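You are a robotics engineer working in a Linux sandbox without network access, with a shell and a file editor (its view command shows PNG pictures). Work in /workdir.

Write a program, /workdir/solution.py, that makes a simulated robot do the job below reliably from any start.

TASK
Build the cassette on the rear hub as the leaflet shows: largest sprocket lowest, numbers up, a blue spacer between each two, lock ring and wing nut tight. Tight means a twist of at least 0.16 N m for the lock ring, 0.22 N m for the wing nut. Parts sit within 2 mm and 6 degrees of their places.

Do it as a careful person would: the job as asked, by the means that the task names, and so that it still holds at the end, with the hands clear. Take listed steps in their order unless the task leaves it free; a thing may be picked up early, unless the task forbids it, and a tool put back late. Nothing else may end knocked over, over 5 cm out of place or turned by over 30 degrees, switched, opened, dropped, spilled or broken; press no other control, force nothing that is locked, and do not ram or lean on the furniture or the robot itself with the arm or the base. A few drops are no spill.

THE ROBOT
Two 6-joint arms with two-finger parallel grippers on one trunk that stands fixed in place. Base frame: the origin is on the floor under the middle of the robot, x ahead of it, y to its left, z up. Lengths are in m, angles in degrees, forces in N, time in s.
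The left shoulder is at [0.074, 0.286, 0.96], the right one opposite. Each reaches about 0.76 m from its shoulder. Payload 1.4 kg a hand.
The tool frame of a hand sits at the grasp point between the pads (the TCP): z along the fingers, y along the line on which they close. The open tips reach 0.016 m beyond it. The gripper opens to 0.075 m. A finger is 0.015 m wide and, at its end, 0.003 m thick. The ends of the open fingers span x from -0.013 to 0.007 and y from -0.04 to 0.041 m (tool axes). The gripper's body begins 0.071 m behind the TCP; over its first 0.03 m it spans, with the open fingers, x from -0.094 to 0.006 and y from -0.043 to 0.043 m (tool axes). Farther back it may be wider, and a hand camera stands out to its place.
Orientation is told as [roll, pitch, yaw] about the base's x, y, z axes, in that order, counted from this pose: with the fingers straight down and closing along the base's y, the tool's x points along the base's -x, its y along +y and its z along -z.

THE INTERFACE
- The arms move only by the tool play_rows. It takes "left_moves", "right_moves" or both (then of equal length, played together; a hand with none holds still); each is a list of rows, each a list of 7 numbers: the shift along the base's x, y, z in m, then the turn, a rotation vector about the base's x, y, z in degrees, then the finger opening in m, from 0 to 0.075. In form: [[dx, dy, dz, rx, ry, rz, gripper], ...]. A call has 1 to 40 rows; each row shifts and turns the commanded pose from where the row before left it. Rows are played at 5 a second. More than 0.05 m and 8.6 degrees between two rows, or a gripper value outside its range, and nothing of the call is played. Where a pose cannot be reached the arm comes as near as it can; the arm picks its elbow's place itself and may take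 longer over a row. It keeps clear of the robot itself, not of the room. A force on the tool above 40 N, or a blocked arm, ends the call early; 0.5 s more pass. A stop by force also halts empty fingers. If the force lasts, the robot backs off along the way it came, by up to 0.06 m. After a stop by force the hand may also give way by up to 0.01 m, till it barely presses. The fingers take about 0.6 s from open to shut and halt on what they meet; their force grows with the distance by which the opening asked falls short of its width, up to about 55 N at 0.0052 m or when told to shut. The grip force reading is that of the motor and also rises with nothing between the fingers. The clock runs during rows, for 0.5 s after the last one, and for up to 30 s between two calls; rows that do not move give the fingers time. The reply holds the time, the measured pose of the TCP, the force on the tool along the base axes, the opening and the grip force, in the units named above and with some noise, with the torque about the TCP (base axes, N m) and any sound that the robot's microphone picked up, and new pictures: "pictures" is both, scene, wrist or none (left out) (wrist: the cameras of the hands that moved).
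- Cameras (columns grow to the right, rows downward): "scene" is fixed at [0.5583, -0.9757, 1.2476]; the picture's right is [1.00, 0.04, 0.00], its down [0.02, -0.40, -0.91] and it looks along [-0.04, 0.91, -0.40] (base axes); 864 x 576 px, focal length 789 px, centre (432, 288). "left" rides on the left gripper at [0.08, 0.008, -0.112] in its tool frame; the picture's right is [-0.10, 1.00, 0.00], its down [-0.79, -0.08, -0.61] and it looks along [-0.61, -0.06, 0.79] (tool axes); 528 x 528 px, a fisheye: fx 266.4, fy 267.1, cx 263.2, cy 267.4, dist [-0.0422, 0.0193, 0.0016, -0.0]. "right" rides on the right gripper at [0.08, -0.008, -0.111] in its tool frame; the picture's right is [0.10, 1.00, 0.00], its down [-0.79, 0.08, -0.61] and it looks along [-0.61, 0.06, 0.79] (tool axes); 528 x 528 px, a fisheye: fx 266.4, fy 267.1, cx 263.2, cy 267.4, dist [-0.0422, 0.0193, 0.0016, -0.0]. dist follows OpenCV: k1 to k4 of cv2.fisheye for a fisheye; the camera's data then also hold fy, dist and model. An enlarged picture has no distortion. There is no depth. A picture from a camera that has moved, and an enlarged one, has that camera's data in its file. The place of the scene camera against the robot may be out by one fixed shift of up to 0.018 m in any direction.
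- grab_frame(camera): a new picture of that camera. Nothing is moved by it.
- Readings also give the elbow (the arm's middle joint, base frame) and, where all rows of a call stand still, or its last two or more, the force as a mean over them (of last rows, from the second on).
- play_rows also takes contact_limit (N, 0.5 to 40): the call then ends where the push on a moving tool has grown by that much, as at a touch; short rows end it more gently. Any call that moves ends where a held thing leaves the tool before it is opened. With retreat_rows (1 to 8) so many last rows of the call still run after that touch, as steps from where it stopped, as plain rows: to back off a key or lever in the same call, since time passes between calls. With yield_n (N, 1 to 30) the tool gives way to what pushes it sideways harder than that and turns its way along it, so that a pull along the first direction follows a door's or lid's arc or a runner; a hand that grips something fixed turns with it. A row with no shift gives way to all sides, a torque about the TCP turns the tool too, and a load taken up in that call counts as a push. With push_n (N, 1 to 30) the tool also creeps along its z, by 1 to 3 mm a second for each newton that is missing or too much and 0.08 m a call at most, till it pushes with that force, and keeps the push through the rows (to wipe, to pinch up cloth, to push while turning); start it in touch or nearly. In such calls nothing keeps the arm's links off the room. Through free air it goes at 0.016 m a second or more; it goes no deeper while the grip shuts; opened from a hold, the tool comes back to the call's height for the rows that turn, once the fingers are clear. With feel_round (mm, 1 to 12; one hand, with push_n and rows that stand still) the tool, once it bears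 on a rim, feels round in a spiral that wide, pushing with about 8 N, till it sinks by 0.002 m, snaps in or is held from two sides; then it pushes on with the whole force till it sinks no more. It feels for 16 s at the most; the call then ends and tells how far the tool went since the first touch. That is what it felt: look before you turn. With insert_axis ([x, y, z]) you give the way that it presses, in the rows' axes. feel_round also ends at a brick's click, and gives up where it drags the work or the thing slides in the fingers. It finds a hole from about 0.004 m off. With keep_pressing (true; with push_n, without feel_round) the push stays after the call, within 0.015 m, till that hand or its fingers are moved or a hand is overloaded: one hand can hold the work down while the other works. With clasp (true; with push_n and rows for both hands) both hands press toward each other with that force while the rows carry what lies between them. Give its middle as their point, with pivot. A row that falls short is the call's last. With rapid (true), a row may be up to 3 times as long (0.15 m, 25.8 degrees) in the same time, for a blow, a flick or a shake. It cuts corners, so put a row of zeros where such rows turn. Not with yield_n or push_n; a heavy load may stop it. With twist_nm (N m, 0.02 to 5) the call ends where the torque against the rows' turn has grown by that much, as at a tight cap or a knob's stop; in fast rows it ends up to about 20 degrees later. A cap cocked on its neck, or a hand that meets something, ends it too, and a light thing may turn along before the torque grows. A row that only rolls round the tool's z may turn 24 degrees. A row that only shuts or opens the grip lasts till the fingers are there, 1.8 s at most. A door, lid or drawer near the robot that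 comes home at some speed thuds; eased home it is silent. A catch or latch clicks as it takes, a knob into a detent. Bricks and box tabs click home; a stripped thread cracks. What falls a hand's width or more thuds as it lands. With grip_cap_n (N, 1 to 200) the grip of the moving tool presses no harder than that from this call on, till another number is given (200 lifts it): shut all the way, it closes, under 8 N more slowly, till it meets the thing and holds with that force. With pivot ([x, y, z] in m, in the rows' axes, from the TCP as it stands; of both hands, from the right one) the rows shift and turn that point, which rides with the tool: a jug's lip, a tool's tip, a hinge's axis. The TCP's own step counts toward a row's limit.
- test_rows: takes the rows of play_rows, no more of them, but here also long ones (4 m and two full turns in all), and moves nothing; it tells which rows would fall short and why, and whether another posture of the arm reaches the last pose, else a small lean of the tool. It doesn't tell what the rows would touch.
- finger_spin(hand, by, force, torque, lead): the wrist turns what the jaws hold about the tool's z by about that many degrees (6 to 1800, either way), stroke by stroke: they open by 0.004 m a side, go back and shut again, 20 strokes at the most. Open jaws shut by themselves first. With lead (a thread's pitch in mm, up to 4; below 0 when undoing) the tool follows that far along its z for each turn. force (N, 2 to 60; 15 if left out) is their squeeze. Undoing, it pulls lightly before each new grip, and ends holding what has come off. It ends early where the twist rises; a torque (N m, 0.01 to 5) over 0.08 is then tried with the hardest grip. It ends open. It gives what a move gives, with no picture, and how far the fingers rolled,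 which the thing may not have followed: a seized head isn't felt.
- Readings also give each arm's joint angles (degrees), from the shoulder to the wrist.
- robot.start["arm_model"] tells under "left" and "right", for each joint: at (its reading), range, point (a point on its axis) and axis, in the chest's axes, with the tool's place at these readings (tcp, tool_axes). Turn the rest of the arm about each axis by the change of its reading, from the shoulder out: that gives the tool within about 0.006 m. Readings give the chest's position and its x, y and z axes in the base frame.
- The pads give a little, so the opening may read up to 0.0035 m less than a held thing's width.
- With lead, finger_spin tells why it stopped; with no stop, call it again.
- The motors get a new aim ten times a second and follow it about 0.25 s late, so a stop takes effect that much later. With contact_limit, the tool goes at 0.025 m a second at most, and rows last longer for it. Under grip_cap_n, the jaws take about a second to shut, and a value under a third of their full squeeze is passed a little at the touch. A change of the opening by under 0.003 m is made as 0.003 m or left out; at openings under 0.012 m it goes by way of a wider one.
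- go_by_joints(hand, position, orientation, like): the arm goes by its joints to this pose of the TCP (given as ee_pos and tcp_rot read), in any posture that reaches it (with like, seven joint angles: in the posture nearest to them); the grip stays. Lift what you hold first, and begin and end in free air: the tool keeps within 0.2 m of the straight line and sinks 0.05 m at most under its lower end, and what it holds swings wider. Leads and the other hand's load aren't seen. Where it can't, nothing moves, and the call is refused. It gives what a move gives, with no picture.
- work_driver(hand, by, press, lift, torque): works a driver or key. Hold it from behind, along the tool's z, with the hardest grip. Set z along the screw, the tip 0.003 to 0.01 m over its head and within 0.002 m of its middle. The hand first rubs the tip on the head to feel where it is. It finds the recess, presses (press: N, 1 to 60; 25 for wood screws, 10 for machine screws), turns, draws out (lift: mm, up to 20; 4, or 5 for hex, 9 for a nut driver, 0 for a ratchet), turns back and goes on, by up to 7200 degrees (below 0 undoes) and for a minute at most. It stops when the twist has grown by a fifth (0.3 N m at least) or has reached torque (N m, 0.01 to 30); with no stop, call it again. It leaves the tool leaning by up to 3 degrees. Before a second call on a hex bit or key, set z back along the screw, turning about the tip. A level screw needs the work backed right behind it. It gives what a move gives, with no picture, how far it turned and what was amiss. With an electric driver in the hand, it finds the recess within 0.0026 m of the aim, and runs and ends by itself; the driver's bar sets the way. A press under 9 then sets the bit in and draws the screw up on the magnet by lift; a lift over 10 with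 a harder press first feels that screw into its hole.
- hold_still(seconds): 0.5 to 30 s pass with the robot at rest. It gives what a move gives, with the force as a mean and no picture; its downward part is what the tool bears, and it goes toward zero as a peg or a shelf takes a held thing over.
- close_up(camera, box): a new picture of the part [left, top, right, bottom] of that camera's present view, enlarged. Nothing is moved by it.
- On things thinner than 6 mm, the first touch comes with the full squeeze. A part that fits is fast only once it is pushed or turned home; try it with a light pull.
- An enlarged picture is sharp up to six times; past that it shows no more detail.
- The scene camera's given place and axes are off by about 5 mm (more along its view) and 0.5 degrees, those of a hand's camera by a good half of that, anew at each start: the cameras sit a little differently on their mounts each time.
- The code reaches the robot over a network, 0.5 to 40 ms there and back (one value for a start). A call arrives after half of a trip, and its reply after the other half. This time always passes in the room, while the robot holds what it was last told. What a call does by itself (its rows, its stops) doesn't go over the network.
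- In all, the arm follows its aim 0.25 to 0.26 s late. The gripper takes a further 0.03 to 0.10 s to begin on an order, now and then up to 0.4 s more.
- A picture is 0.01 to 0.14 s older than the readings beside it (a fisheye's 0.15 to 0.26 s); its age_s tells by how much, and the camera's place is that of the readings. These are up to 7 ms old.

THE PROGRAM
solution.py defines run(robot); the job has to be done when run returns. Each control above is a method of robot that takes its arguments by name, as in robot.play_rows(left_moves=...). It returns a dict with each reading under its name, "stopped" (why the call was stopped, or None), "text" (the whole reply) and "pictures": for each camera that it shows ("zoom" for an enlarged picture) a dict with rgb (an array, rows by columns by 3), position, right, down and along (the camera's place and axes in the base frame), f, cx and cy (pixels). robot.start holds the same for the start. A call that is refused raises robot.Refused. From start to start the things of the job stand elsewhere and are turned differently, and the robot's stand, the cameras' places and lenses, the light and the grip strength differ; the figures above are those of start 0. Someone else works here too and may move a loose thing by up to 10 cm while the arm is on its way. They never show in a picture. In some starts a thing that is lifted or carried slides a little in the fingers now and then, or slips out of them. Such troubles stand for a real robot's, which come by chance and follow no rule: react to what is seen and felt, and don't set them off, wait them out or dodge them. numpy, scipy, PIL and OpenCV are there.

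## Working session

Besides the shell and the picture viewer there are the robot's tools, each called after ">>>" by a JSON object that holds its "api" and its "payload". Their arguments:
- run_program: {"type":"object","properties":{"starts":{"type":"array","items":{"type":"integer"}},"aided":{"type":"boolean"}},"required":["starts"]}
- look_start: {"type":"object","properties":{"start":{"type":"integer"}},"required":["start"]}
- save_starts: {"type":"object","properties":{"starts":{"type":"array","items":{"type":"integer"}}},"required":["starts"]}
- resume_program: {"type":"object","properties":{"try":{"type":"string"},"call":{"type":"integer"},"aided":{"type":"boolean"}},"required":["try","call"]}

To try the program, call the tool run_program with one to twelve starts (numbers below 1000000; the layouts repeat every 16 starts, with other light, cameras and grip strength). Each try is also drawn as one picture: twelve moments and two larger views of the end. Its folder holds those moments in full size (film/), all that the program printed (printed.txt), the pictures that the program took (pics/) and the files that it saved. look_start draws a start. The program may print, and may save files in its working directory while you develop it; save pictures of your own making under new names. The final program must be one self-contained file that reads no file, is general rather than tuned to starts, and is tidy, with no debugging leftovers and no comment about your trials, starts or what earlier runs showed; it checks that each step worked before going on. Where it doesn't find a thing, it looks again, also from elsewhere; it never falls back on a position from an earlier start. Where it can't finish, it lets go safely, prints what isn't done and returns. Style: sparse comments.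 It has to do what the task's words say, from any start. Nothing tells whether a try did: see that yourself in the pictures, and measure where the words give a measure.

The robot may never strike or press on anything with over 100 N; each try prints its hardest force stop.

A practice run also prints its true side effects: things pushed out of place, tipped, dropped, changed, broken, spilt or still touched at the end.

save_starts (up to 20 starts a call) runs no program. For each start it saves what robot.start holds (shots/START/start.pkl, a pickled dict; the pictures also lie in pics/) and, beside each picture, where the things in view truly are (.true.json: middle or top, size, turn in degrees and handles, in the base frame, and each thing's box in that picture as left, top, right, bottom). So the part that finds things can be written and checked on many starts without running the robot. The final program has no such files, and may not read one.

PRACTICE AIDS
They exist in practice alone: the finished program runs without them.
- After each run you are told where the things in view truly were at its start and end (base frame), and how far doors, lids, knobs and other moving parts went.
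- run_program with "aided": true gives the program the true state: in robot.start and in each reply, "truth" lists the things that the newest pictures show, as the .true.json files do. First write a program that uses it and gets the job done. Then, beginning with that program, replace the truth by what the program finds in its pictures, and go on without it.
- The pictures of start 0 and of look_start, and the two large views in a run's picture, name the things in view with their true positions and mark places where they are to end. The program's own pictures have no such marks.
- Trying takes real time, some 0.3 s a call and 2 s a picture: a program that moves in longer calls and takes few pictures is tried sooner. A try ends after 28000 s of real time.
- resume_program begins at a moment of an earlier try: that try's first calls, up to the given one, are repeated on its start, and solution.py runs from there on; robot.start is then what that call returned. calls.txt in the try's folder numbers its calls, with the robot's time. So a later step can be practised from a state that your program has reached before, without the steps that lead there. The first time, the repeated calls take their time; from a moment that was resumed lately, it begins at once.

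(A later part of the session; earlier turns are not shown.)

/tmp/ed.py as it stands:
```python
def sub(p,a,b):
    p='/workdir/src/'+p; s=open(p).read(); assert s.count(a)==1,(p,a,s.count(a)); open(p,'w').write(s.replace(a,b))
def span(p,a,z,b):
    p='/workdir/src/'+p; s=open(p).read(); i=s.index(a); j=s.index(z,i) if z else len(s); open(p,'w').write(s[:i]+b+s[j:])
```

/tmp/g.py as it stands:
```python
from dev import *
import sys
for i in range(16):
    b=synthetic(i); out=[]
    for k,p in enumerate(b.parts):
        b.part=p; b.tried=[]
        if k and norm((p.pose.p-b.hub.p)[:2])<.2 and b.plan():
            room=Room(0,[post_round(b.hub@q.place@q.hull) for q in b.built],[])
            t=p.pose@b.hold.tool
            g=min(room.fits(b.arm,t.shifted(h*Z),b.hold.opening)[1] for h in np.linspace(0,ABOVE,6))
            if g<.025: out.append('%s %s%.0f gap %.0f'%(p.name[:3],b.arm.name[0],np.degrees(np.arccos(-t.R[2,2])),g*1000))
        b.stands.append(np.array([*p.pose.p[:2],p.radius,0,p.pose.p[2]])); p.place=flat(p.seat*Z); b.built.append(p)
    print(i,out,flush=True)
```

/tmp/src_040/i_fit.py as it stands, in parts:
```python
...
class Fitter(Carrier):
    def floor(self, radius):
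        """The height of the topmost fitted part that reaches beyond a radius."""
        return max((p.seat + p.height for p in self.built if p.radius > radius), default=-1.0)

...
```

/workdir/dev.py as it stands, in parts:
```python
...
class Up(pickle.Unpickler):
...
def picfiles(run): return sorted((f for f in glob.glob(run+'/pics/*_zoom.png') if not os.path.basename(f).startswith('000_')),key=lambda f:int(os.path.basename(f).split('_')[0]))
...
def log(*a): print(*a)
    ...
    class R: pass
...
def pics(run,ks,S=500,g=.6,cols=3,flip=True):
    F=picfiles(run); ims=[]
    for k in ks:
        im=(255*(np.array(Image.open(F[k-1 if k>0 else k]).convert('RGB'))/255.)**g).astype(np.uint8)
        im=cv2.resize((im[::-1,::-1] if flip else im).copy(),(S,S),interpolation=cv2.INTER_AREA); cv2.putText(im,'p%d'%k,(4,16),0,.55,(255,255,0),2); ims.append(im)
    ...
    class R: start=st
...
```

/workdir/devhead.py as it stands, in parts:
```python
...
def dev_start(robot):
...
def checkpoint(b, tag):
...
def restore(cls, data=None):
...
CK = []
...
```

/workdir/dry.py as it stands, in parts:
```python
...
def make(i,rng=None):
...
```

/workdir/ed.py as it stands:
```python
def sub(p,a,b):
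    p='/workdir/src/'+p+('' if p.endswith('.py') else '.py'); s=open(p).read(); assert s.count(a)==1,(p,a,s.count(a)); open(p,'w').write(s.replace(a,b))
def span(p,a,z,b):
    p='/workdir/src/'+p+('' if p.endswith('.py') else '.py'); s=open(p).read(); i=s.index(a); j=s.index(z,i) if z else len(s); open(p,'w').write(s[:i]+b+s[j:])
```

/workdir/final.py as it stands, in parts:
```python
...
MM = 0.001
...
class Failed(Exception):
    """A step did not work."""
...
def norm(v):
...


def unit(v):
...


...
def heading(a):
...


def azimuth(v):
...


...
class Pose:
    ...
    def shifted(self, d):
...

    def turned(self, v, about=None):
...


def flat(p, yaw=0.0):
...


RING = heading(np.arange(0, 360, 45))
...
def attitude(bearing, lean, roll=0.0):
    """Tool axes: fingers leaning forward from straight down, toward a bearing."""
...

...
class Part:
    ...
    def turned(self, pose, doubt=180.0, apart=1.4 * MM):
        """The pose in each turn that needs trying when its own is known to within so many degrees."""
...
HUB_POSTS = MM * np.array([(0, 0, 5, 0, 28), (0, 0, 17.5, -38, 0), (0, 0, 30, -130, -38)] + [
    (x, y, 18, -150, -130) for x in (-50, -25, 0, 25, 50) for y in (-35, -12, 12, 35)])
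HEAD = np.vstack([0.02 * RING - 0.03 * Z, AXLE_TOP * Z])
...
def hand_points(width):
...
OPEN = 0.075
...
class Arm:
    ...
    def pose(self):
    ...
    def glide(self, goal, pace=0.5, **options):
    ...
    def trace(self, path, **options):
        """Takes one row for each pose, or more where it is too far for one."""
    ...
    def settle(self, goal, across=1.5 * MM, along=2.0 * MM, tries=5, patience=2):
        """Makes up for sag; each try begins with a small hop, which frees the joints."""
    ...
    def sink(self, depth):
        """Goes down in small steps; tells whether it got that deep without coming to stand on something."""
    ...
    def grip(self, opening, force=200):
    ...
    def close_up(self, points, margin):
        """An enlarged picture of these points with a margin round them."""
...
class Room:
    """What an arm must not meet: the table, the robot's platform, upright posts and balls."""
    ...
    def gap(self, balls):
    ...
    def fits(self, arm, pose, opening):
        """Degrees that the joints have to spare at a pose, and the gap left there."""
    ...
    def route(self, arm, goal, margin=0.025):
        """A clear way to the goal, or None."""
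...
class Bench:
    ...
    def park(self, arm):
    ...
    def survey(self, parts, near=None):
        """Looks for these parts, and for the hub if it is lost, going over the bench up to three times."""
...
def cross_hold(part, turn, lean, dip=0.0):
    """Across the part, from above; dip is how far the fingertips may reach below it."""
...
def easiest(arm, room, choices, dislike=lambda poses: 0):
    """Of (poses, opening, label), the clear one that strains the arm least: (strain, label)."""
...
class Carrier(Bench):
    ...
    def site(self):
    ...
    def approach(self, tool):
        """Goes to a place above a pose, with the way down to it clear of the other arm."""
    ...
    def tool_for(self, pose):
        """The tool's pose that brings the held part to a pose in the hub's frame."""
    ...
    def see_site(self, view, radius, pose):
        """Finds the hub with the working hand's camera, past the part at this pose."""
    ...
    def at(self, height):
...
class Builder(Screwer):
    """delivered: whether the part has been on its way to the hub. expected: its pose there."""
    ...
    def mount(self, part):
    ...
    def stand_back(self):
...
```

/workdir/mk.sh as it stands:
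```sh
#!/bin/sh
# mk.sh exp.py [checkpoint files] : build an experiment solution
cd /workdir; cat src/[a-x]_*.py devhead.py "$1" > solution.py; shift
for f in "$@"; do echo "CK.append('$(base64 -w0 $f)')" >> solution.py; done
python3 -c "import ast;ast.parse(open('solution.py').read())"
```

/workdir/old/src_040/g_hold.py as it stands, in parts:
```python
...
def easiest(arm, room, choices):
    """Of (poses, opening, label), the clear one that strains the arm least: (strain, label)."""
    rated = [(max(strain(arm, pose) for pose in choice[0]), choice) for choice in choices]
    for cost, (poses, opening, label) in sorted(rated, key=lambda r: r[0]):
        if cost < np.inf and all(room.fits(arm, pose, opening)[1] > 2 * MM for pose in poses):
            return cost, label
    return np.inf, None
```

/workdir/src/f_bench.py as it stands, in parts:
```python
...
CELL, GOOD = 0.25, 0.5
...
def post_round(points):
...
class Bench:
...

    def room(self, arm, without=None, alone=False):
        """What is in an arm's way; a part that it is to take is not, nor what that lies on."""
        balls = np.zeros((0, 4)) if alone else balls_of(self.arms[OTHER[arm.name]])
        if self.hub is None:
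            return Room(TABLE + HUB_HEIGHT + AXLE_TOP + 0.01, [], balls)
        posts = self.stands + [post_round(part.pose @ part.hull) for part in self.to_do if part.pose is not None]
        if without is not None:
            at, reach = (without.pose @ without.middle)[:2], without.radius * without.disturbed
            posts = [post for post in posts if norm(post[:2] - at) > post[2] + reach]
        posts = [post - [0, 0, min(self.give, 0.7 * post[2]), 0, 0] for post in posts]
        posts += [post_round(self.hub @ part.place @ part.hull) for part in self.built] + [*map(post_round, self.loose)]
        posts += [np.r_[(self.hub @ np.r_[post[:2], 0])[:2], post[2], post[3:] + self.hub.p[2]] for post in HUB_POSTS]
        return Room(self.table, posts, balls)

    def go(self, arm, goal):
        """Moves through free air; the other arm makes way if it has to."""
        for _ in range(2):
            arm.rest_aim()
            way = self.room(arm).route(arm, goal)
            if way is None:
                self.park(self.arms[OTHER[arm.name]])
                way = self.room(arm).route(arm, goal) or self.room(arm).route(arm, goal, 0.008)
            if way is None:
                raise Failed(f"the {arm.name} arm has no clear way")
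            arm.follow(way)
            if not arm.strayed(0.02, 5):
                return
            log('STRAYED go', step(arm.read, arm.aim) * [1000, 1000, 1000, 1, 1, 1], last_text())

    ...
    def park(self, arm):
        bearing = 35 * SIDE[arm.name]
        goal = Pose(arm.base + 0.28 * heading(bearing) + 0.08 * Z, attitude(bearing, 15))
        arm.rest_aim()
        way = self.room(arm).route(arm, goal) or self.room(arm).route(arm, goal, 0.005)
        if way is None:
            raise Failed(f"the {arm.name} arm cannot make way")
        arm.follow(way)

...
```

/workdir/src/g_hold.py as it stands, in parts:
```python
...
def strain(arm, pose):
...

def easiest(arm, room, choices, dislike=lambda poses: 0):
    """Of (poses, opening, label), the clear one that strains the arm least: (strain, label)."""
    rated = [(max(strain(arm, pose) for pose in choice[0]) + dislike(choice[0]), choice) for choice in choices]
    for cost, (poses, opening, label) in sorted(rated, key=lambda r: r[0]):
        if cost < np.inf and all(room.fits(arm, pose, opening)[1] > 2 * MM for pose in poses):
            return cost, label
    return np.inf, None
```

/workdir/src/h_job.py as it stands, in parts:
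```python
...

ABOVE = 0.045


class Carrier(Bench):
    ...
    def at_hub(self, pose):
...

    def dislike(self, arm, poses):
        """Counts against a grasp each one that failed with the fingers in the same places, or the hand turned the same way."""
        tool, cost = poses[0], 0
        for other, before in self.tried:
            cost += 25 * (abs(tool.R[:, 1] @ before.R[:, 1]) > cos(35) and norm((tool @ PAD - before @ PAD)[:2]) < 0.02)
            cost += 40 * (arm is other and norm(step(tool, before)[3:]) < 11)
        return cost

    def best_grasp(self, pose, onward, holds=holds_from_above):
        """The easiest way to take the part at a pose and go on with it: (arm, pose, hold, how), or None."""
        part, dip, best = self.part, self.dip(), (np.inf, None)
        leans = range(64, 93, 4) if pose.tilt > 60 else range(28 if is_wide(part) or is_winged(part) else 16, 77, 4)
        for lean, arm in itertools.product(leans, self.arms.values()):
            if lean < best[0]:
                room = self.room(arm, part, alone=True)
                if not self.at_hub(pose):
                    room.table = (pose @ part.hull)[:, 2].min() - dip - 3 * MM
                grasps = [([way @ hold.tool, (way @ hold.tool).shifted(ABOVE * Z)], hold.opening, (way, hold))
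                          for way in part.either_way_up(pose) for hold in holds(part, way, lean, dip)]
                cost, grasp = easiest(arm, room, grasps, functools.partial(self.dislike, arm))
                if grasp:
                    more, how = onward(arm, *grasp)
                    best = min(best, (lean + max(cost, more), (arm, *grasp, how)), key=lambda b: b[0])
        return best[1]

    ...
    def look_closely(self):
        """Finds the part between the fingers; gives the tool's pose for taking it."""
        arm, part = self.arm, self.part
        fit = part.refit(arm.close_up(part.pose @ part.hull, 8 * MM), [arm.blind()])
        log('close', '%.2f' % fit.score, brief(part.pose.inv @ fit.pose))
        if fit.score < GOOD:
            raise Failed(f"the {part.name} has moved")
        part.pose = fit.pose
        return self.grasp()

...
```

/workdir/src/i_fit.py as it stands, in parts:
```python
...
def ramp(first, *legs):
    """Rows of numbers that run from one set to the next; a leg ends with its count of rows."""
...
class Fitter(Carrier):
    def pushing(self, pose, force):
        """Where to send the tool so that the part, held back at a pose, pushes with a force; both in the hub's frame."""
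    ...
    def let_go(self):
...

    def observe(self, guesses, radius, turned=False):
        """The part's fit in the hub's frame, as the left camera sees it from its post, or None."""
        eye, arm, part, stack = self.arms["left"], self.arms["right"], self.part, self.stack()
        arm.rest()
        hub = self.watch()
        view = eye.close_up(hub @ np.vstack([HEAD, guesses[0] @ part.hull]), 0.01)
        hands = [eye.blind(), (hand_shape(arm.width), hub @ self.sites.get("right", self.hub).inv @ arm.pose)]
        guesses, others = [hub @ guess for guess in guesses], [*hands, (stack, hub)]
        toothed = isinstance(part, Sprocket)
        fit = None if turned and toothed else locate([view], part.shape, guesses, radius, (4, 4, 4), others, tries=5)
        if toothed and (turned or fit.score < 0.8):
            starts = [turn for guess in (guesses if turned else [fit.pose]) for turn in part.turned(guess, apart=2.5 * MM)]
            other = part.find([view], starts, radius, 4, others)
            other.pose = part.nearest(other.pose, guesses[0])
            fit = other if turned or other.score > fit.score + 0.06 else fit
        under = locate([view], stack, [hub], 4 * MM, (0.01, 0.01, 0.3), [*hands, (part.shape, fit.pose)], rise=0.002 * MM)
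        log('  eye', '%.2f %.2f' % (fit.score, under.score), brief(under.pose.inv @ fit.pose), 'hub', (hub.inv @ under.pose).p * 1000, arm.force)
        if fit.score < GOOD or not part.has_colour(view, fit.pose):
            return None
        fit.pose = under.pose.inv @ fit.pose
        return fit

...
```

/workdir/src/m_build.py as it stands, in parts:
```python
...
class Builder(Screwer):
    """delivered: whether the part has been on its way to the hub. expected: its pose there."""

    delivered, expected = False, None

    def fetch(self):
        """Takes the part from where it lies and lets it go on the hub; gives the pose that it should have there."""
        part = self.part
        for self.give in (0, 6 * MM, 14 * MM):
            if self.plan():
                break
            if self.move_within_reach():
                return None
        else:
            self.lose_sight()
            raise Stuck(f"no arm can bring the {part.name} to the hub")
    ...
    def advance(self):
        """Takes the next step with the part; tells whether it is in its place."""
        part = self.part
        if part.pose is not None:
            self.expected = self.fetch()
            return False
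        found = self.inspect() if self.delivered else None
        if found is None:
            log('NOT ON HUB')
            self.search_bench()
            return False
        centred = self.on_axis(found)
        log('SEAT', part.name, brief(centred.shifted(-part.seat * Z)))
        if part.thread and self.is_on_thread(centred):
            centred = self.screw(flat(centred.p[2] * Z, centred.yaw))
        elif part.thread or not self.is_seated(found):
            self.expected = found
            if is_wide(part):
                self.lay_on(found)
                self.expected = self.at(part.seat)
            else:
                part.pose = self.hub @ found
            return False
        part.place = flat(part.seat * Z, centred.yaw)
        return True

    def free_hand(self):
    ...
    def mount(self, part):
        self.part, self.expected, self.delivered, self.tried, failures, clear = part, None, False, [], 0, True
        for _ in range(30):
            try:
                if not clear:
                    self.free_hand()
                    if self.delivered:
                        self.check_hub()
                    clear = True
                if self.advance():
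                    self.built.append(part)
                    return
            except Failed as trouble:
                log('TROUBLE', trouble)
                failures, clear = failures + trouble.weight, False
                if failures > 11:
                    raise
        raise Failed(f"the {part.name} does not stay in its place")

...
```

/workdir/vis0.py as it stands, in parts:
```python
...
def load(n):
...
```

```bash
cd /workdir; cat > /tmp/f.py <<'E'
exec(open('/workdir/ed.py').read())
sub('f_bench.py','''        posts += [post_round(self.hub @ part.place @ part.hull) for part in self.built] + [*map(post_round, self.loose)]
        posts += [np.r_[(self.hub @ np.r_[post[:2], 0])[:2], post[2], post[3:] + self.hub.p[2]] for post in HUB_POSTS]
        return Room(self.table, posts, balls)
''','''        return Room(self.table, [*posts, *self.hub_posts(), *map(post_round, self.loose)], balls)

    def narrow_way(self, arm, goal, margin):
        """A way with a small margin, or None; a hand that is hemmed in first backs off to where it has most room."""
        room, start = self.room(arm), arm.target
        way = room.route(arm, goal, margin)
        if way or room.fits(arm, start, arm.width)[1] > 0.012:
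            return way
        side = max([Z, *RING, *unit(RING + Z)], key=lambda side: sum(
            room.fits(arm, start.shifted(side * distance), arm.width)[1] for distance in (0.005, 0.01, 0.02, 0.03)))
        log('BACK OFF', arm.name, side)
        arm.glide(start.shifted(0.03 * side), 0.3)
        return room.route(arm, goal, margin)
''')
sub('f_bench.py','''    def room(self, arm, without=None, alone=False):
''','''    def hub_posts(self):
        own = [np.r_[(self.hub @ np.r_[post[:2], 0])[:2], post[2], post[3:] + self.hub.p[2]] for post in HUB_POSTS]
        return np.array(own + [post_round(self.hub @ part.place @ part.hull) for part in self.built])

    def room(self, arm, without=None, alone=False):
''')
sub('f_bench.py','self.room(arm).route(arm, goal) or self.room(arm).route(arm, goal, 0.008)','self.room(arm).route(arm, goal) or self.narrow_way(arm, goal, 0.008)')
sub('f_bench.py','self.room(arm).route(arm, goal) or self.room(arm).route(arm, goal, 0.005)','self.room(arm).route(arm, goal) or self.narrow_way(arm, goal, 0.005)')
sub('h_job.py','''    def dislike(self, arm, poses):
        """Counts against a grasp each one that failed with the fingers in the same places, or the hand turned the same way."""
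        tool, cost = poses[0], 0
''','''    def dislike(self, arm, shunned, poses):
        """Counts against a grasp how near the hand comes to what it shuns, and each one like it that has failed."""
        tool = poses[0]
        cost = 3 * np.clip(16 - shunned.gap(np.pad(tool @ OPEN_HAND, ((0, 0), (0, 1)))) / MM, 0, 20)
''')
sub('h_job.py','''        for lean, arm in itertools.product(leans, self.arms.values()):
            if lean < best[0]:
''','''        shunned = Room(0, [] if self.at_hub(pose) else self.hub_posts() * [1, 1, 1, 0, 1], [])
        for lean, arm in itertools.product(leans, self.arms.values()):
            if lean < best[0]:
''')
sub('h_job.py','functools.partial(self.dislike, arm))','functools.partial(self.dislike, arm, shunned))')
sub('h_job.py','''ABOVE = 0.045
''','''ABOVE = 0.045
OPEN_HAND = hand_points(OPEN)
''')
sub('h_job.py','''        if fit.score < GOOD:
            raise Failed(f"the {part.name} has moved")''','''        if fit.score < (0.4 if part.colour else GOOD):
            raise Failed(f"the {part.name} has moved")''')
sub('g_hold.py','''    rated = [(max(strain(arm, pose) for pose in choice[0]) + dislike(choice[0]), choice) for choice in choices]
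    for cost, (poses, opening, label) in sorted(rated, key=lambda r: r[0]):
        if cost < np.inf and all(''','''    rated = [(max(strain(arm, pose) for pose in choice[0]), choice) for choice in choices]
    rated = [(cost + dislike(choice[0]), choice) for cost, choice in rated if cost < np.inf]
    for cost, (poses, opening, label) in sorted(rated, key=lambda r: r[0]):
        if all(''')
E
python3 - < /tmp/f.py; sed -i 's/if g<.025:/if g<.025 or k in (7,13):/' /tmp/g.py; time timeout 500 python3 - < /tmp/g.py
```

```text
0 ['21- r40 gap 20', '14- r44 gap 24']
1 ['21- r48 gap 27', '14- r48 gap 25']
2 ['21- r44 gap 23', '14- l32 gap 19']
3 ['21- r52 gap 45', '14- l40 gap 16']
4 ['21- r44 gap 23', '14- l32 gap 15', 'was l16 gap 23']
5 ['21- r44 gap 24', '14- l32 gap 16', 'was l16 gap 23']
6 ['21- r52 gap 32', '14- l36 gap 19']
7 ['21- l28 gap 30', 'spa l16 gap 23', '14- r40 gap 17', 'was l16 gap 17']
8 ['21- r44 gap 26', '14- l16 gap 13']
9 ['21- r44 gap 24', '14- l40 gap 15']
10 ['21- r48 gap 27', '14- l44 gap 21']
11 ['21- r44 gap 23', '14- l40 gap 18']
12 ['21- r48 gap 27', '14- r48 gap 25']
13 ['21- r36 gap 18', '14- r40 gap 22']
14 ['21- r44 gap 25', '14- l48 gap 19']
15 ['21- r44 gap 23', '14- l32 gap 19']
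real	0m9.564s
user	0m9.685s
sys	0m0.062s
```

```bash
cd /workdir; cat > /tmp/f2.py <<'E'
from dev import *
for run in sorted(glob.glob('runs/052_*')):
    F=picfiles(run); out=[]
    for k,f in enumerate(F):
        if k<85: continue
        im=np.array(Image.open(f).convert('RGB').resize((40,40))).astype(float); r,g,b=im.transpose(2,0,1)
        if ((g>1.12*r+2)&(g>b)).mean()>.17 and json.load(open(f[:-3]+'json'))['position'][2]>1.0: out.append(k+1)
    print(run,len(F),out,flush=True)
E
timeout 400 python3 - < /tmp/f2.py
```

```text
runs/052_start512 388 []
runs/052_start513 292 [284, 286, 289, 291]
runs/052_start514 366 [92, 127, 161]
runs/052_start515 365 [122]
runs/052_start517 347 []
runs/052_start518 459 [97, 135, 167, 198, 200]
runs/052_start519 352 []
runs/052_start520 360 [249]
runs/052_start521 356 []
runs/052_start523 363 []
runs/052_start525 276 []
runs/052_start526 382 [202]
```

```bash
cd /workdir; cat > /tmp/f.py <<'E'
exec(open('/workdir/ed.py').read())
sub('h_job.py','def dislike(self, arm, shunned, poses):','def dislike(self, arm, shunned, poses, opening):')
sub('h_job.py','tool @ OPEN_HAND','tool @ hand_points(opening)')
sub('h_job.py','OPEN_HAND = hand_points(OPEN)\n','')
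sub('g_hold.py','dislike=lambda poses: 0','dislike=lambda poses, opening: 0')
sub('g_hold.py','dislike(choice[0])','dislike(*choice[:2])')
E
python3 - < /tmp/f.py; timeout 500 python3 - < /tmp/g.py; cat > /tmp/f2.py <<'E'
from dev import *
run='runs/052_start519'; F=picfiles(run)
T={int(l.split()[0]):float(l.split()[1]) for l in open(run+'/calls.txt') if l.split()[0].isdigit() and 'close_up' in l}; T=list(T.values())
s=''; last=None
for k,f in enumerate(F):
    p=np.array(json.load(open(f[:-3]+'json'))['position'])
    if last is None or norm(p-last)>.075: s+=' | p%d %.0fs (%.0f,%.0f,%.0f)'%(k+1,T[k],*(p*100))
    last=p
print(s)
E
timeout 400 python3 - < /tmp/f2.py
```

```text
0 ['21- r40 gap 20', '14- r44 gap 24']
1 ['21- r48 gap 15', '14- r48 gap 25']
2 ['21- l32 gap 14', '14- l32 gap 19']
3 ['21- r52 gap 45', 'spa l20 gap 24', '14- l40 gap 16']
4 ['21- l28 gap 14', '14- l32 gap 15', 'was l16 gap 23']
5 ['21- l28 gap 16', '14- l32 gap 16', 'was l16 gap 23']
6 ['21- r52 gap 32', '14- l36 gap 19']
7 ['21- l28 gap 30', 'spa l16 gap 18', '14- r40 gap 17', 'was l16 gap 17']
8 ['21- l28 gap 16', '14- l16 gap 13']
9 ['21- r44 gap 16', '14- l40 gap 15']
10 ['21- r48 gap 27', '14- l44 gap 21']
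11 ['21- r44 gap 23', '14- l40 gap 18']
12 ['21- r48 gap 27', '14- r48 gap 25']
13 ['21- r40 gap 15', '14- r40 gap 22']
14 ['21- r48 gap 17', '14- l48 gap 19']
15 ['21- l32 gap 14', '14- l32 gap 19']
 | p1 4s (19,36,112) | p10 14s (37,37,109) | p14 20s (20,23,112) | p20 24s (38,22,109) | p25 30s (21,-17,112) | p42 40s (36,-17,107) | p48 44s (18,-32,111) | p52 48s (37,-32,109) | p57 52s (24,29,106) | p59 60s (29,47,88) | p65 83s (29,24,101) | p67 96s (24,29,106) | p68 102s (20,3,102) | p70 107s (24,29,106) | p80 145s (27,35,88) | p86 174s (29,24,101) | p88 189s (25,29,106) | p90 202s (20,3,101) | p92 212s (25,29,106) | p101 257s (22,7,90) | p106 273s (29,20,103) | p109 298s (24,29,106) | p110 306s (23,39,88) | p115 325s (28,24,101) | p117 338s (24,29,106) | p118 347s (19,2,94) | p120 358s (24,29,106) | p132 439s (27,11,91) | p137 458s (29,20,103) | p140 486s (24,29,106) | p141 491s (24,49,88) | p146 508s (28,23,100) | p148 522s (24,29,106) | p150 534s (20,4,99) | p152 546s (24,29,106) | p161 595s (28,-7,87) | p166 615s (27,20,100) | p169 638s (24,29,106) | p170 645s (38,0,88) | p175 663s (29,23,101) | p177 677s (24,29,106) | p179 690s (19,5,98) | p181 702s (24,29,106) | p191 759s (29,-2,90) | p196 780s (29,19,102) | p199 803s (24,29,106) | p200 810s (37,-25,86) | p206 840s (31,3,99) | p208 865s (24,30,106) | p209 873s (19,2,91) | p211 880s (24,30,106) | p219 930s (29,4,91) | p224 952s (29,19,103) | p227 976s (24,29,106) | p228 984s (38,-16,86) | p234 1012s (33,2,99) | p239 1054s (24,29,106) | p240 1066s (34,2,90) | p245 1085s (28,19,103) | p248 1112s (24,29,106) | p249 1118s (33,10,91) | p254 1142s (31,22,103) | p257 1162s (24,29,106) | p258 1169s (35,-4,88) | p263 1188s (27,20,100) | p266 1208s (24,29,106) | p267 1214s (28,-27,86) | p272 1239s (33,2,98) | p276 1275s (24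,29,106) | p277 1286s (23,-1,90) | p282 1304s (29,19,104) | p287 1330s (24,29,106) | p288 1337s (34,5,103) | p297 1510s (31,21,101) | p300 1536s (22,-6,90) | p305 1558s (28,19,104) | p308 1582s (24,29,106) | p309 1588s (21,13,90) | p314 1610s (29,20,103) | p317 1630s (24,29,106) | p318 1636s (23,-20,94) | p329 1709s (29,5,91) | p333 1728s (24,29,106) | p334 1739s (31,8,106) | p336 1760s (45,23,104) | p337 1770s (33,6,103) | p338 1786s (45,23,104) | p339 1796s (33,6,103)
```

```bash
cd /workdir; cat > /tmp/f2.py <<'E'
from dev import *
pics('runs/052_start519',[236,237,238,239,251,252,253,274,275,294,295,296,322,323,324,325,326,327,328,329,330,331,351,352],S=240,cols=6)
E
timeout 400 python3 - < /tmp/f2.py; grep -h STOPPED runs/04[79]_*/log.txt runs/05[01]_*/log.txt | grep -v torque | cut -c1-170 | head -20
```

```text
[p312 1897.8s]    STOPPED play_rows stopped in row 1 (right hand): the held thing left the tool; the commanded pose is now the measured one
[p308 1825.1s]    STOPPED play_rows stopped in row 1 (right hand): the held thing left the tool; the commanded pose is now the measured one
[p306 1699.4s]    STOPPED play_rows stopped in row 3 (right hand): the held thing left the tool; the commanded pose is now the measured one
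[p197 883.2s]    STOPPED play_rows stopped in row 5 (right hand): the held thing left the tool; the commanded pose is now the measured one
[p78 159.8s]    STOPPED play_rows stopped in row 3 (left hand): the held thing left the tool; the commanded pose is now the measured one
[p91 239.3s]    STOPPED play_rows stopped in row 2 (left hand): the held thing left the tool; the commanded pose is now the measured one
[p117 402.4s]    STOPPED play_rows stopped in row 2 (left hand): the force on the tool passed its limit at 40 N (the readings are from after the stop); the commanded pose
[p175 747.6s]    STOPPED play_rows stopped in row 5 (right hand): the held thing left the tool; the commanded pose is now the measured one
[p174 705.3s]    STOPPED play_rows stopped in row 5 (right hand): the held thing left the tool; the commanded pose is now the measured one
[p242 1091.5s]    STOPPED play_rows stopped in row 5 (right hand): the held thing left the tool; the commanded pose is now the measured one
[p378 2296.1s]    STOPPED play_rows stopped in row 17 (left hand): the held thing left the tool; the commanded pose is now the measured one
[p308 1189.6s]    STOPPED play_rows stopped in row 1 (left hand): the held thing left the tool; the commanded pose is now the measured one
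[p314 1235.2s]    STOPPED play_rows stopped in row 1 (left hand): the held thing left the tool; the commanded pose is now the measured one
[p145 963.1s]    STOPPED play_rows stopped in row 1 (left hand): the held thing left the tool; the commanded pose is now the measured one
[p150 1057.6s]    STOPPED play_rows stopped in row 1 (left hand): the held thing left the tool; the commanded pose is now the measured one
[p158 1122.8s]    STOPPED play_rows stopped in row 1 (left hand): the held thing left the tool; the commanded pose is now the measured one
[p166 1179.4s]    STOPPED play_rows stopped in row 1 (left hand): the held thing left the tool; the commanded pose is now the measured one
[p174 1241.2s]    STOPPED play_rows stopped in row 1 (left hand): the held thing left the tool; the commanded pose is now the measured one
[p185 1345.4s]    STOPPED play_rows stopped in row 1 (left hand): the held thing left the tool; the commanded pose is now the measured one
[p192 1399.3s]    STOPPED play_rows stopped in row 1 (left hand): the held thing left the tool; the commanded pose is now the measured one
```

View /tmp/m.png

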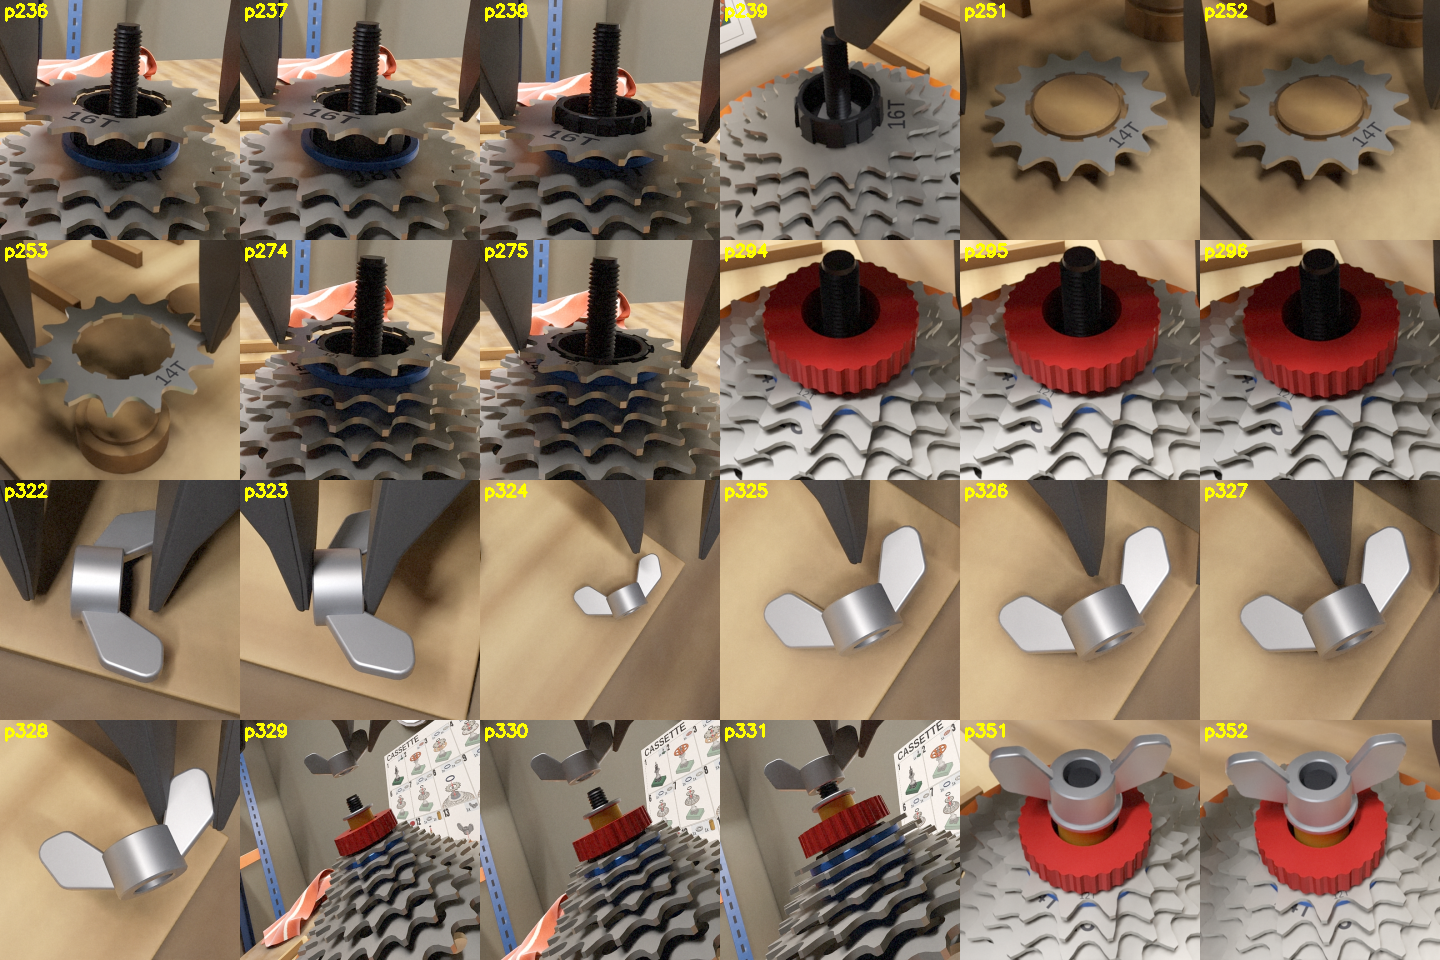

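```bash
cd /workdir; cat > /tmp/f.py <<'E'
exec(open('/workdir/ed.py').read())
sub('i_fit.py','''    def observe(self, guesses, radius, turned=False):
''','''    def lies_askew(self, pose):
        """Whether the part leans on the freehub's top, so low over the stack that it will drop on once it is centred."""
        return -6.5 * MM < self.part.seat < 0 and 3.5 < pose.tilt < 20 and norm(pose.p[:2]) < 0.014

    def nudge(self, pose):
        """Takes the part lightly as it lies, draws its low side in against the freehub and lets it drop."""
        part, room, inward = self.part, Room(self.table, [], []), -unit(pose.R[:, 2] * [1, 1, 0])
        low = flat(np.r_[pose.p[:2], self.floor(part.radius) + MM])
        holds = [cross_hold(part, azimuth(inward) + turn, lean) for turn in range(0, 360, 10) for lean in range(20, 56, 5)]

        def dislike(arm, poses, opening):
            return self.dislike(arm, room, poses, opening) + 30 * (abs(poses[0].R[:, 1] @ self.hub.R @ inward) + poses[0].R[2, 2])

        choices = [([self.hub @ low @ hold.tool], hold.opening, hold) for hold in holds]
        rated = [(*easiest(arm, room, choices, functools.partial(dislike, arm)), arm) for arm in self.arms.values()]
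        _, hold, arm = min(rated, key=lambda r: r[0])
        if hold is None:
            raise Failed(f"the {part.name} lies out of reach")
        log('===== nudge', arm.name, 'lean %.0f' % np.degrees(np.arccos(-hold.tool.R[2, 2])), 'along %.2f' % abs(hold.tool.R[:, 1] @ inward))
        self.arm, self.hold, self.held = arm, hold, hold.tool.inv
        self.tried.append((arm, self.hub @ low @ hold.tool))
        arm.grip(hold.opening)
        self.approach(self.tool_for(low))
        for radius, height in ((0.012 if arm.name in self.sites else 0.03, 0.016), (5 * MM, 6 * MM)):
            self.see_site(arm.close_up(self.site @ HEAD, radius + 5 * MM), radius, self.site @ pose)
            arm.settle(self.tool_for(low.shifted(height * Z)))
        arm.sink(arm.pose.p[2] - self.tool_for(low).p[2])
        arm.grip(0, 8)
        log('  nudge w %.1f' % (arm.width * 1000), (self.site.inv @ arm.pose @ self.held).p * 1000, arm.force)
        arm.trace([self.pushing(flat(low.p * [share, share, 1]), pull * inward - press * Z) for share, pull, press in
                   ramp((1, 0, 0), (0, 0, 0.5, 3), (0, 2, 0.5, 3), (0, 0.5, 0.5, 2))])
        log('  nudged', (self.site.inv @ arm.pose @ self.held).p * 1000, arm.force)
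        self.let_go()

    def observe(self, guesses, radius, turned=False):
''')
sub('m_build.py','''                self.expected = self.at(part.seat)
            else:
                part.pose = self.hub @ found
''','''                self.expected = self.at(part.seat)
            elif self.lies_askew(centred) and next(self.nudges):
                self.nudge(found)
                self.expected = flat(part.seat * Z, found.yaw)
            else:
                part.pose = self.hub @ found
''')
sub('m_build.py','''    """delivered: whether the part has been on its way to the hub. expected: its pose there."""

    delivered, expected = False, None
''','''    """delivered: whether the part has been on its way to the hub. expected: its pose there.

    nudges: tells, time by time, whether a part that lies askew is nudged rather than lifted off.
    """

    delivered, expected, nudges = False, None, None
''')
sub('m_build.py','''        for _ in range(30):
            try:
''','''        self.nudges = itertools.cycle((True, True, False))
        for _ in range(30):
            try:
''')
E
python3 - < /tmp/f.py; ./final.sh; sed -n 90,130p devhead.py; ls runs/051_*/ck_*_p1[34].pkl; cat exp/e26.py | head -30
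```

```text
lines 2237 longest 130 leftovers []
never used []
def layout(robot):
    L = {0: [0.65, 0.346], 1: [0.581, 0.41], 2: [0.584, 0.533], 3: [0.591, 0.484], 4: [0.491, 0.475], 5: [0.568, 0.498], 6: [0.583, 0.476], 7: [0.429, 0.489], 8: [0.501, 0.504], 9: [0.562, 0.437], 10: [0.589, 0.382], 11: [0.495, 0.427], 12: [0.565, 0.408], 13: [0.599, 0.39], 14: [0.563, 0.388], 15: [0.517, 0.523]}
    g = [t for t in robot.start['truth'] if 'guard' in t['name']][0]['centre'][:2]
    return min(L, key=lambda k: norm(np.subtract(L[k], g)))
def last_text(): return ROBOT.last['text'][:300]
runs/051_start496/ck_1076_p13.pkl
runs/051_start496/ck_1131_p14.pkl
runs/051_start497/ck_1031_p13.pkl
runs/051_start497/ck_1085_p14.pkl
runs/051_start500/ck_956_p13.pkl
runs/051_start500/ck_997_p14.pkl
runs/051_start501/ck_1017_p14.pkl
runs/051_start501/ck_968_p13.pkl
runs/051_start502/ck_1115_p13.pkl
runs/051_start502/ck_1169_p14.pkl
runs/051_start503/ck_929_p13.pkl
runs/051_start503/ck_973_p14.pkl
runs/051_start504/ck_1031_p14.pkl
runs/051_start504/ck_989_p13.pkl
runs/051_start505/ck_1121_p13.pkl
runs/051_start505/ck_1165_p14.pkl
runs/051_start506/ck_1037_p14.pkl
runs/051_start506/ck_993_p13.pkl
runs/051_start508/ck_1007_p13.pkl
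runs/051_start508/ck_1053_p14.pkl
runs/051_start509/ck_1006_p13.pkl
runs/051_start509/ck_1058_p14.pkl
runs/051_start511/ck_1013_p14.pkl
runs/051_start511/ck_963_p13.pkl
_t = Screwer.tighten
def tighten(self,pose,angle):
    global SURPLUS; SURPLUS = .45 if is_winged(self.part) else .25
    try: return _t(self,pose,min(angle,46))
    finally: SURPLUS=.14
Screwer.tighten=tighten
def run(robot):
    robot=dev_start(robot); b=restore(Builder) if CK else Builder(robot)
    try:
        if b.hub is None: b.survey(b.parts)
        for k in range(16,20):
            p=b.parts[k]
            if p in b.built: continue
            checkpoint(b,'p%d'%k)
            b.mount(p)
            if p.thread: b.check_hub()
        checkpoint(b,'p20')
    except Exception: log(traceback.format_exc())
```

```bash
cd /workdir; cat > exp/e27.py <<'E'
def spoil(b, turn, off):
    part=b.built.pop(); b.part=part; room=Room(b.table,[],[])
    low=flat((b.floor(part.radius)+(.7 if part.name=='spacer' else 1.2)*MM)*Z,part.place.yaw)
    holds=[cross_hold(part,t,lean) for t in range(10,360,20) for lean in range(20,56,5)]
    ch=[([b.hub@low@h.tool],h.opening,h) for h in holds]
    _,hold,arm=min([(*easiest(a,room,ch,lambda p,o:50*p[0].R[2,2]),a) for a in b.arms.values()],key=lambda r:r[0])
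    b.arm,b.hold,b.held=arm,hold,hold.tool.inv; arm.grip(hold.opening); b.approach(b.tool_for(low))
    for radius,h in ((.012,.016),(.005,.006)):
        b.see_site(arm.close_up(b.site@HEAD,radius+.005),radius,b.site@part.place); arm.settle(b.tool_for(low.shifted(h*Z)),MM)
    arm.sink(arm.pose.p[2]-b.tool_for(low).p[2]); arm.grip(0,25); log('spoil w',arm.width)
    arm.glide(b.tool_for(low.shifted(.018*Z)),.1); goal=low.shifted(off*heading(turn)+(2.5*MM-part.seat)*Z)
    arm.glide(b.tool_for(goal.shifted(.007*Z))); arm.settle(b.tool_for(goal),MM); b.let_go()
    log('SPOILT',part.name,turn,off)
    adv=b.advance
    def first():
        b.advance=adv; b.delivered=True; b.expected=part.place; b.yaw=part.place.yaw; return adv()
    b.advance=first
    try: b.mount(part)
    finally: del b.advance
def run(robot):
    robot=dev_start(robot); b=restore(Builder) if CK else Builder(robot); rng=np.random.default_rng()
    try:
        if b.hub is None: b.survey(b.parts)
        for p in b.parts[len(b.built):UPTO]:
            b.nudges=None; checkpoint(b,'p%d'%len(b.built))
            b.mount(p); t0=rng.uniform(0,360)
            for k in range(SPOIL.get(len(b.built),0)):
                try: spoil(b,round(t0+137*k)%360,(.004,.006,.003)[k%3])
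                except Failed:
                    log(traceback.format_exc())
                    if p not in b.built: b.built.append(p)
    except Exception: log(traceback.format_exc())
    log('RESULT',len(b.built))
    b.stand_back()
UPTO=16; SPOIL={15:6,16:3}
E
./mk.sh exp/e27.py runs/051_start497/ck_1031_p13.pkl; cat > /tmp/f.py <<'E'
import sys; sys.argv=['x']
exec(open('dry.py').read())
exec(open('exp/e27.py').read().split('def run')[0])
for i in (0,1,6,7):
    b,r=make(i)
    for p in b.parts[:15]: b.mount(p)
    spoil(b,30,.004)
    b.built.pop()
    dev.log=lambda *a: print(*a) if '=== nudge' in a[0] else None
    for t in (0,60,120,120): 
        if t<120: b.tried=[]
        b.nudge(flat(.003*heading(t)-.0025*Z).turned(9*heading(t+90)))
    print(i,r.short)
    # hemmed in
    a=b.arms['left']; dev.log=print; b.park(b.arms['right'])
    for d in (.105,.118):
        t=Pose(b.hub.p+[-.018,-d,-.115],attitude(-20,40)); r.pose['left']=t; a.read=a.aim=t; print('gap',b.room(a).fits(a,t,OPEN))
        for k in range(3):
            try: b.park(a); break
            except Failed as e: print(e)
    dev.log=lambda *a:None
E
timeout 500 python3 - < /tmp/f.py
```

```text
spoil w 0.0405
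SPOILT spacer 30 0.004
===== nudge left lean 55 along 0.17
===== nudge left lean 40 along 0.00
===== nudge right lean 40 along 0.00
===== nudge right lean 50 along 0.64
0 {}
gap (np.float64(9.9492524389929), np.float64(-0.0011492553334931932))
BACK OFF left [-0.5  -0.5   0.71]
gap (np.float64(6.672651918971248), np.float64(-0.0011492553334930822))
BACK OFF left [-0.5  -0.5   0.71]
spoil w 0.0405
SPOILT spacer 30 0.004
===== nudge left lean 50 along 0.17
===== nudge left lean 35 along 0.00
===== nudge right lean 45 along 0.00
===== nudge right lean 55 along 0.64
1 {}
gap (np.float64(19.741450308272462), np.float64(-0.0011492553334931932))
BACK OFF left [-0.5  -0.5   0.71]
gap (np.float64(17.744577771879484), np.float64(-0.0011492553334930822))
BACK OFF left [-0.5  -0.5   0.71]
spoil w 0.0405
SPOILT spacer 30 0.004
===== nudge left lean 35 along 0.00
===== nudge left lean 45 along 0.17
===== nudge left lean 45 along 0.17
===== nudge left lean 35 along 0.77
6 {}
gap (np.float64(25.661817913836046), np.float64(-0.0011492553334930822))
BACK OFF left [-0.5  -0.5   0.71]
gap (np.float64(24.428698886628347), np.float64(-0.0011291658886394516))
BACK OFF left [-0.5  -0.5   0.71]
spoil w 0.0405
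SPOILT spacer 30 0.004
===== nudge left lean 20 along 0.00
===== nudge left lean 20 along 0.00
===== nudge left lean 20 along 0.00
===== nudge left lean 20 along 0.64
7 {}
gap (np.float64(44.49116665376971), np.float64(-0.0005388268560970882))
BACK OFF left [-0.71 -0.71  0.  ]
gap (np.float64(46.957680526548074), np.float64(0.0011516979329827537))
BACK OFF left [-0.5  -0.5   0.71]
```

>>> {"api": "resume_program", "payload": {"try": "051_start497", "call": 1031, "aided": false}}

```text
start 497: the program ran to its end; ended at 2435 s after 952 calls; force stops 0; side effects: none; picture: runs/053_start497/film.png
truly, at the start (base frame, m): rear hub middle [0.54, 0.05, 0.829], turned -90.0 degrees; spoke guard middle [0.581, 0.41, 0.762], turned -96.0 degrees; thirty-two tooth sprocket middle [0.564, 0.251, 0.762], turned -96.0 degrees; spacer middle [0.539, -0.162, 0.764], turned -89.0 degrees; twenty-eight tooth sprocket middle [0.423, 0.432, 0.762], turned -96.0 degrees; spacer middle [0.539, -0.242, 0.764], turned -89.0 degrees; twenty-four tooth sprocket middle [0.399, 0.269, 0.762], turned -96.0 degrees; spacer middle [0.438, -0.078, 0.764], turned -89.0 degrees; twenty-one tooth sprocket middle [0.621, -0.087, 0.762], turned -89.0 degrees; spacer middle [0.463, -0.147, 0.764], turned -89.0 degrees; eighteen tooth sprocket middle [0.627, -0.317, 0.762], turned -89.0 degrees; spacer middle [0.472, -0.217, 0.764], turned -89.0 degrees; sixteen tooth sprocket middle [0.629, -0.205, 0.762], turned -89.0 degrees; spacer middle [0.46, -0.288, 0.764], turned -89.0 degrees; fourteen tooth sprocket middle [0.515, -0.078, 0.762], turned -89.0 degrees; spacer middle [0.391, -0.133, 0.764], turned -89.0 degrees
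truly, at the end (base frame, m): rear hub middle [0.54, 0.05, 0.829], turned -90.0 degrees; spoke guard middle [0.54, 0.049, 0.853], turned -109.0 degrees; thirty-two tooth sprocket middle [0.54, 0.052, 0.855], turned -91.0 degrees; twenty-eight tooth sprocket middle [0.54, 0.051, 0.86], turned -91.0 degrees; spacer middle [0.541, 0.049, 0.881], turned -60.0 degrees; twenty-four tooth sprocket middle [0.54, 0.051, 0.864], turned -91.0 degrees; spacer middle [0.54, 0.049, 0.872], turned -81.0 degrees; twenty-one tooth sprocket middle [0.539, 0.05, 0.869], turned -10.0 degrees; spacer middle [0.54, 0.049, 0.867], turned -71.0 degrees; eighteen tooth sprocket middle [0.539, 0.05, 0.874], turned -10.0 degrees; spacer middle [0.54, 0.049, 0.862], turned -60.0 degrees; sixteen tooth sprocket middle [0.54, 0.051, 0.878], turned -89.0 degrees; spacer middle [0.54, 0.049, 0.885], turned -61.0 degrees; fourteen tooth sprocket middle [0.54, 0.051, 0.883], turned -91.0 degrees; spacer middle [0.541, 0.049, 0.857], turned -72.0 degrees; twelve tooth sprocket middle [0.539, 0.05, 0.888], turned -11.0 degrees
```

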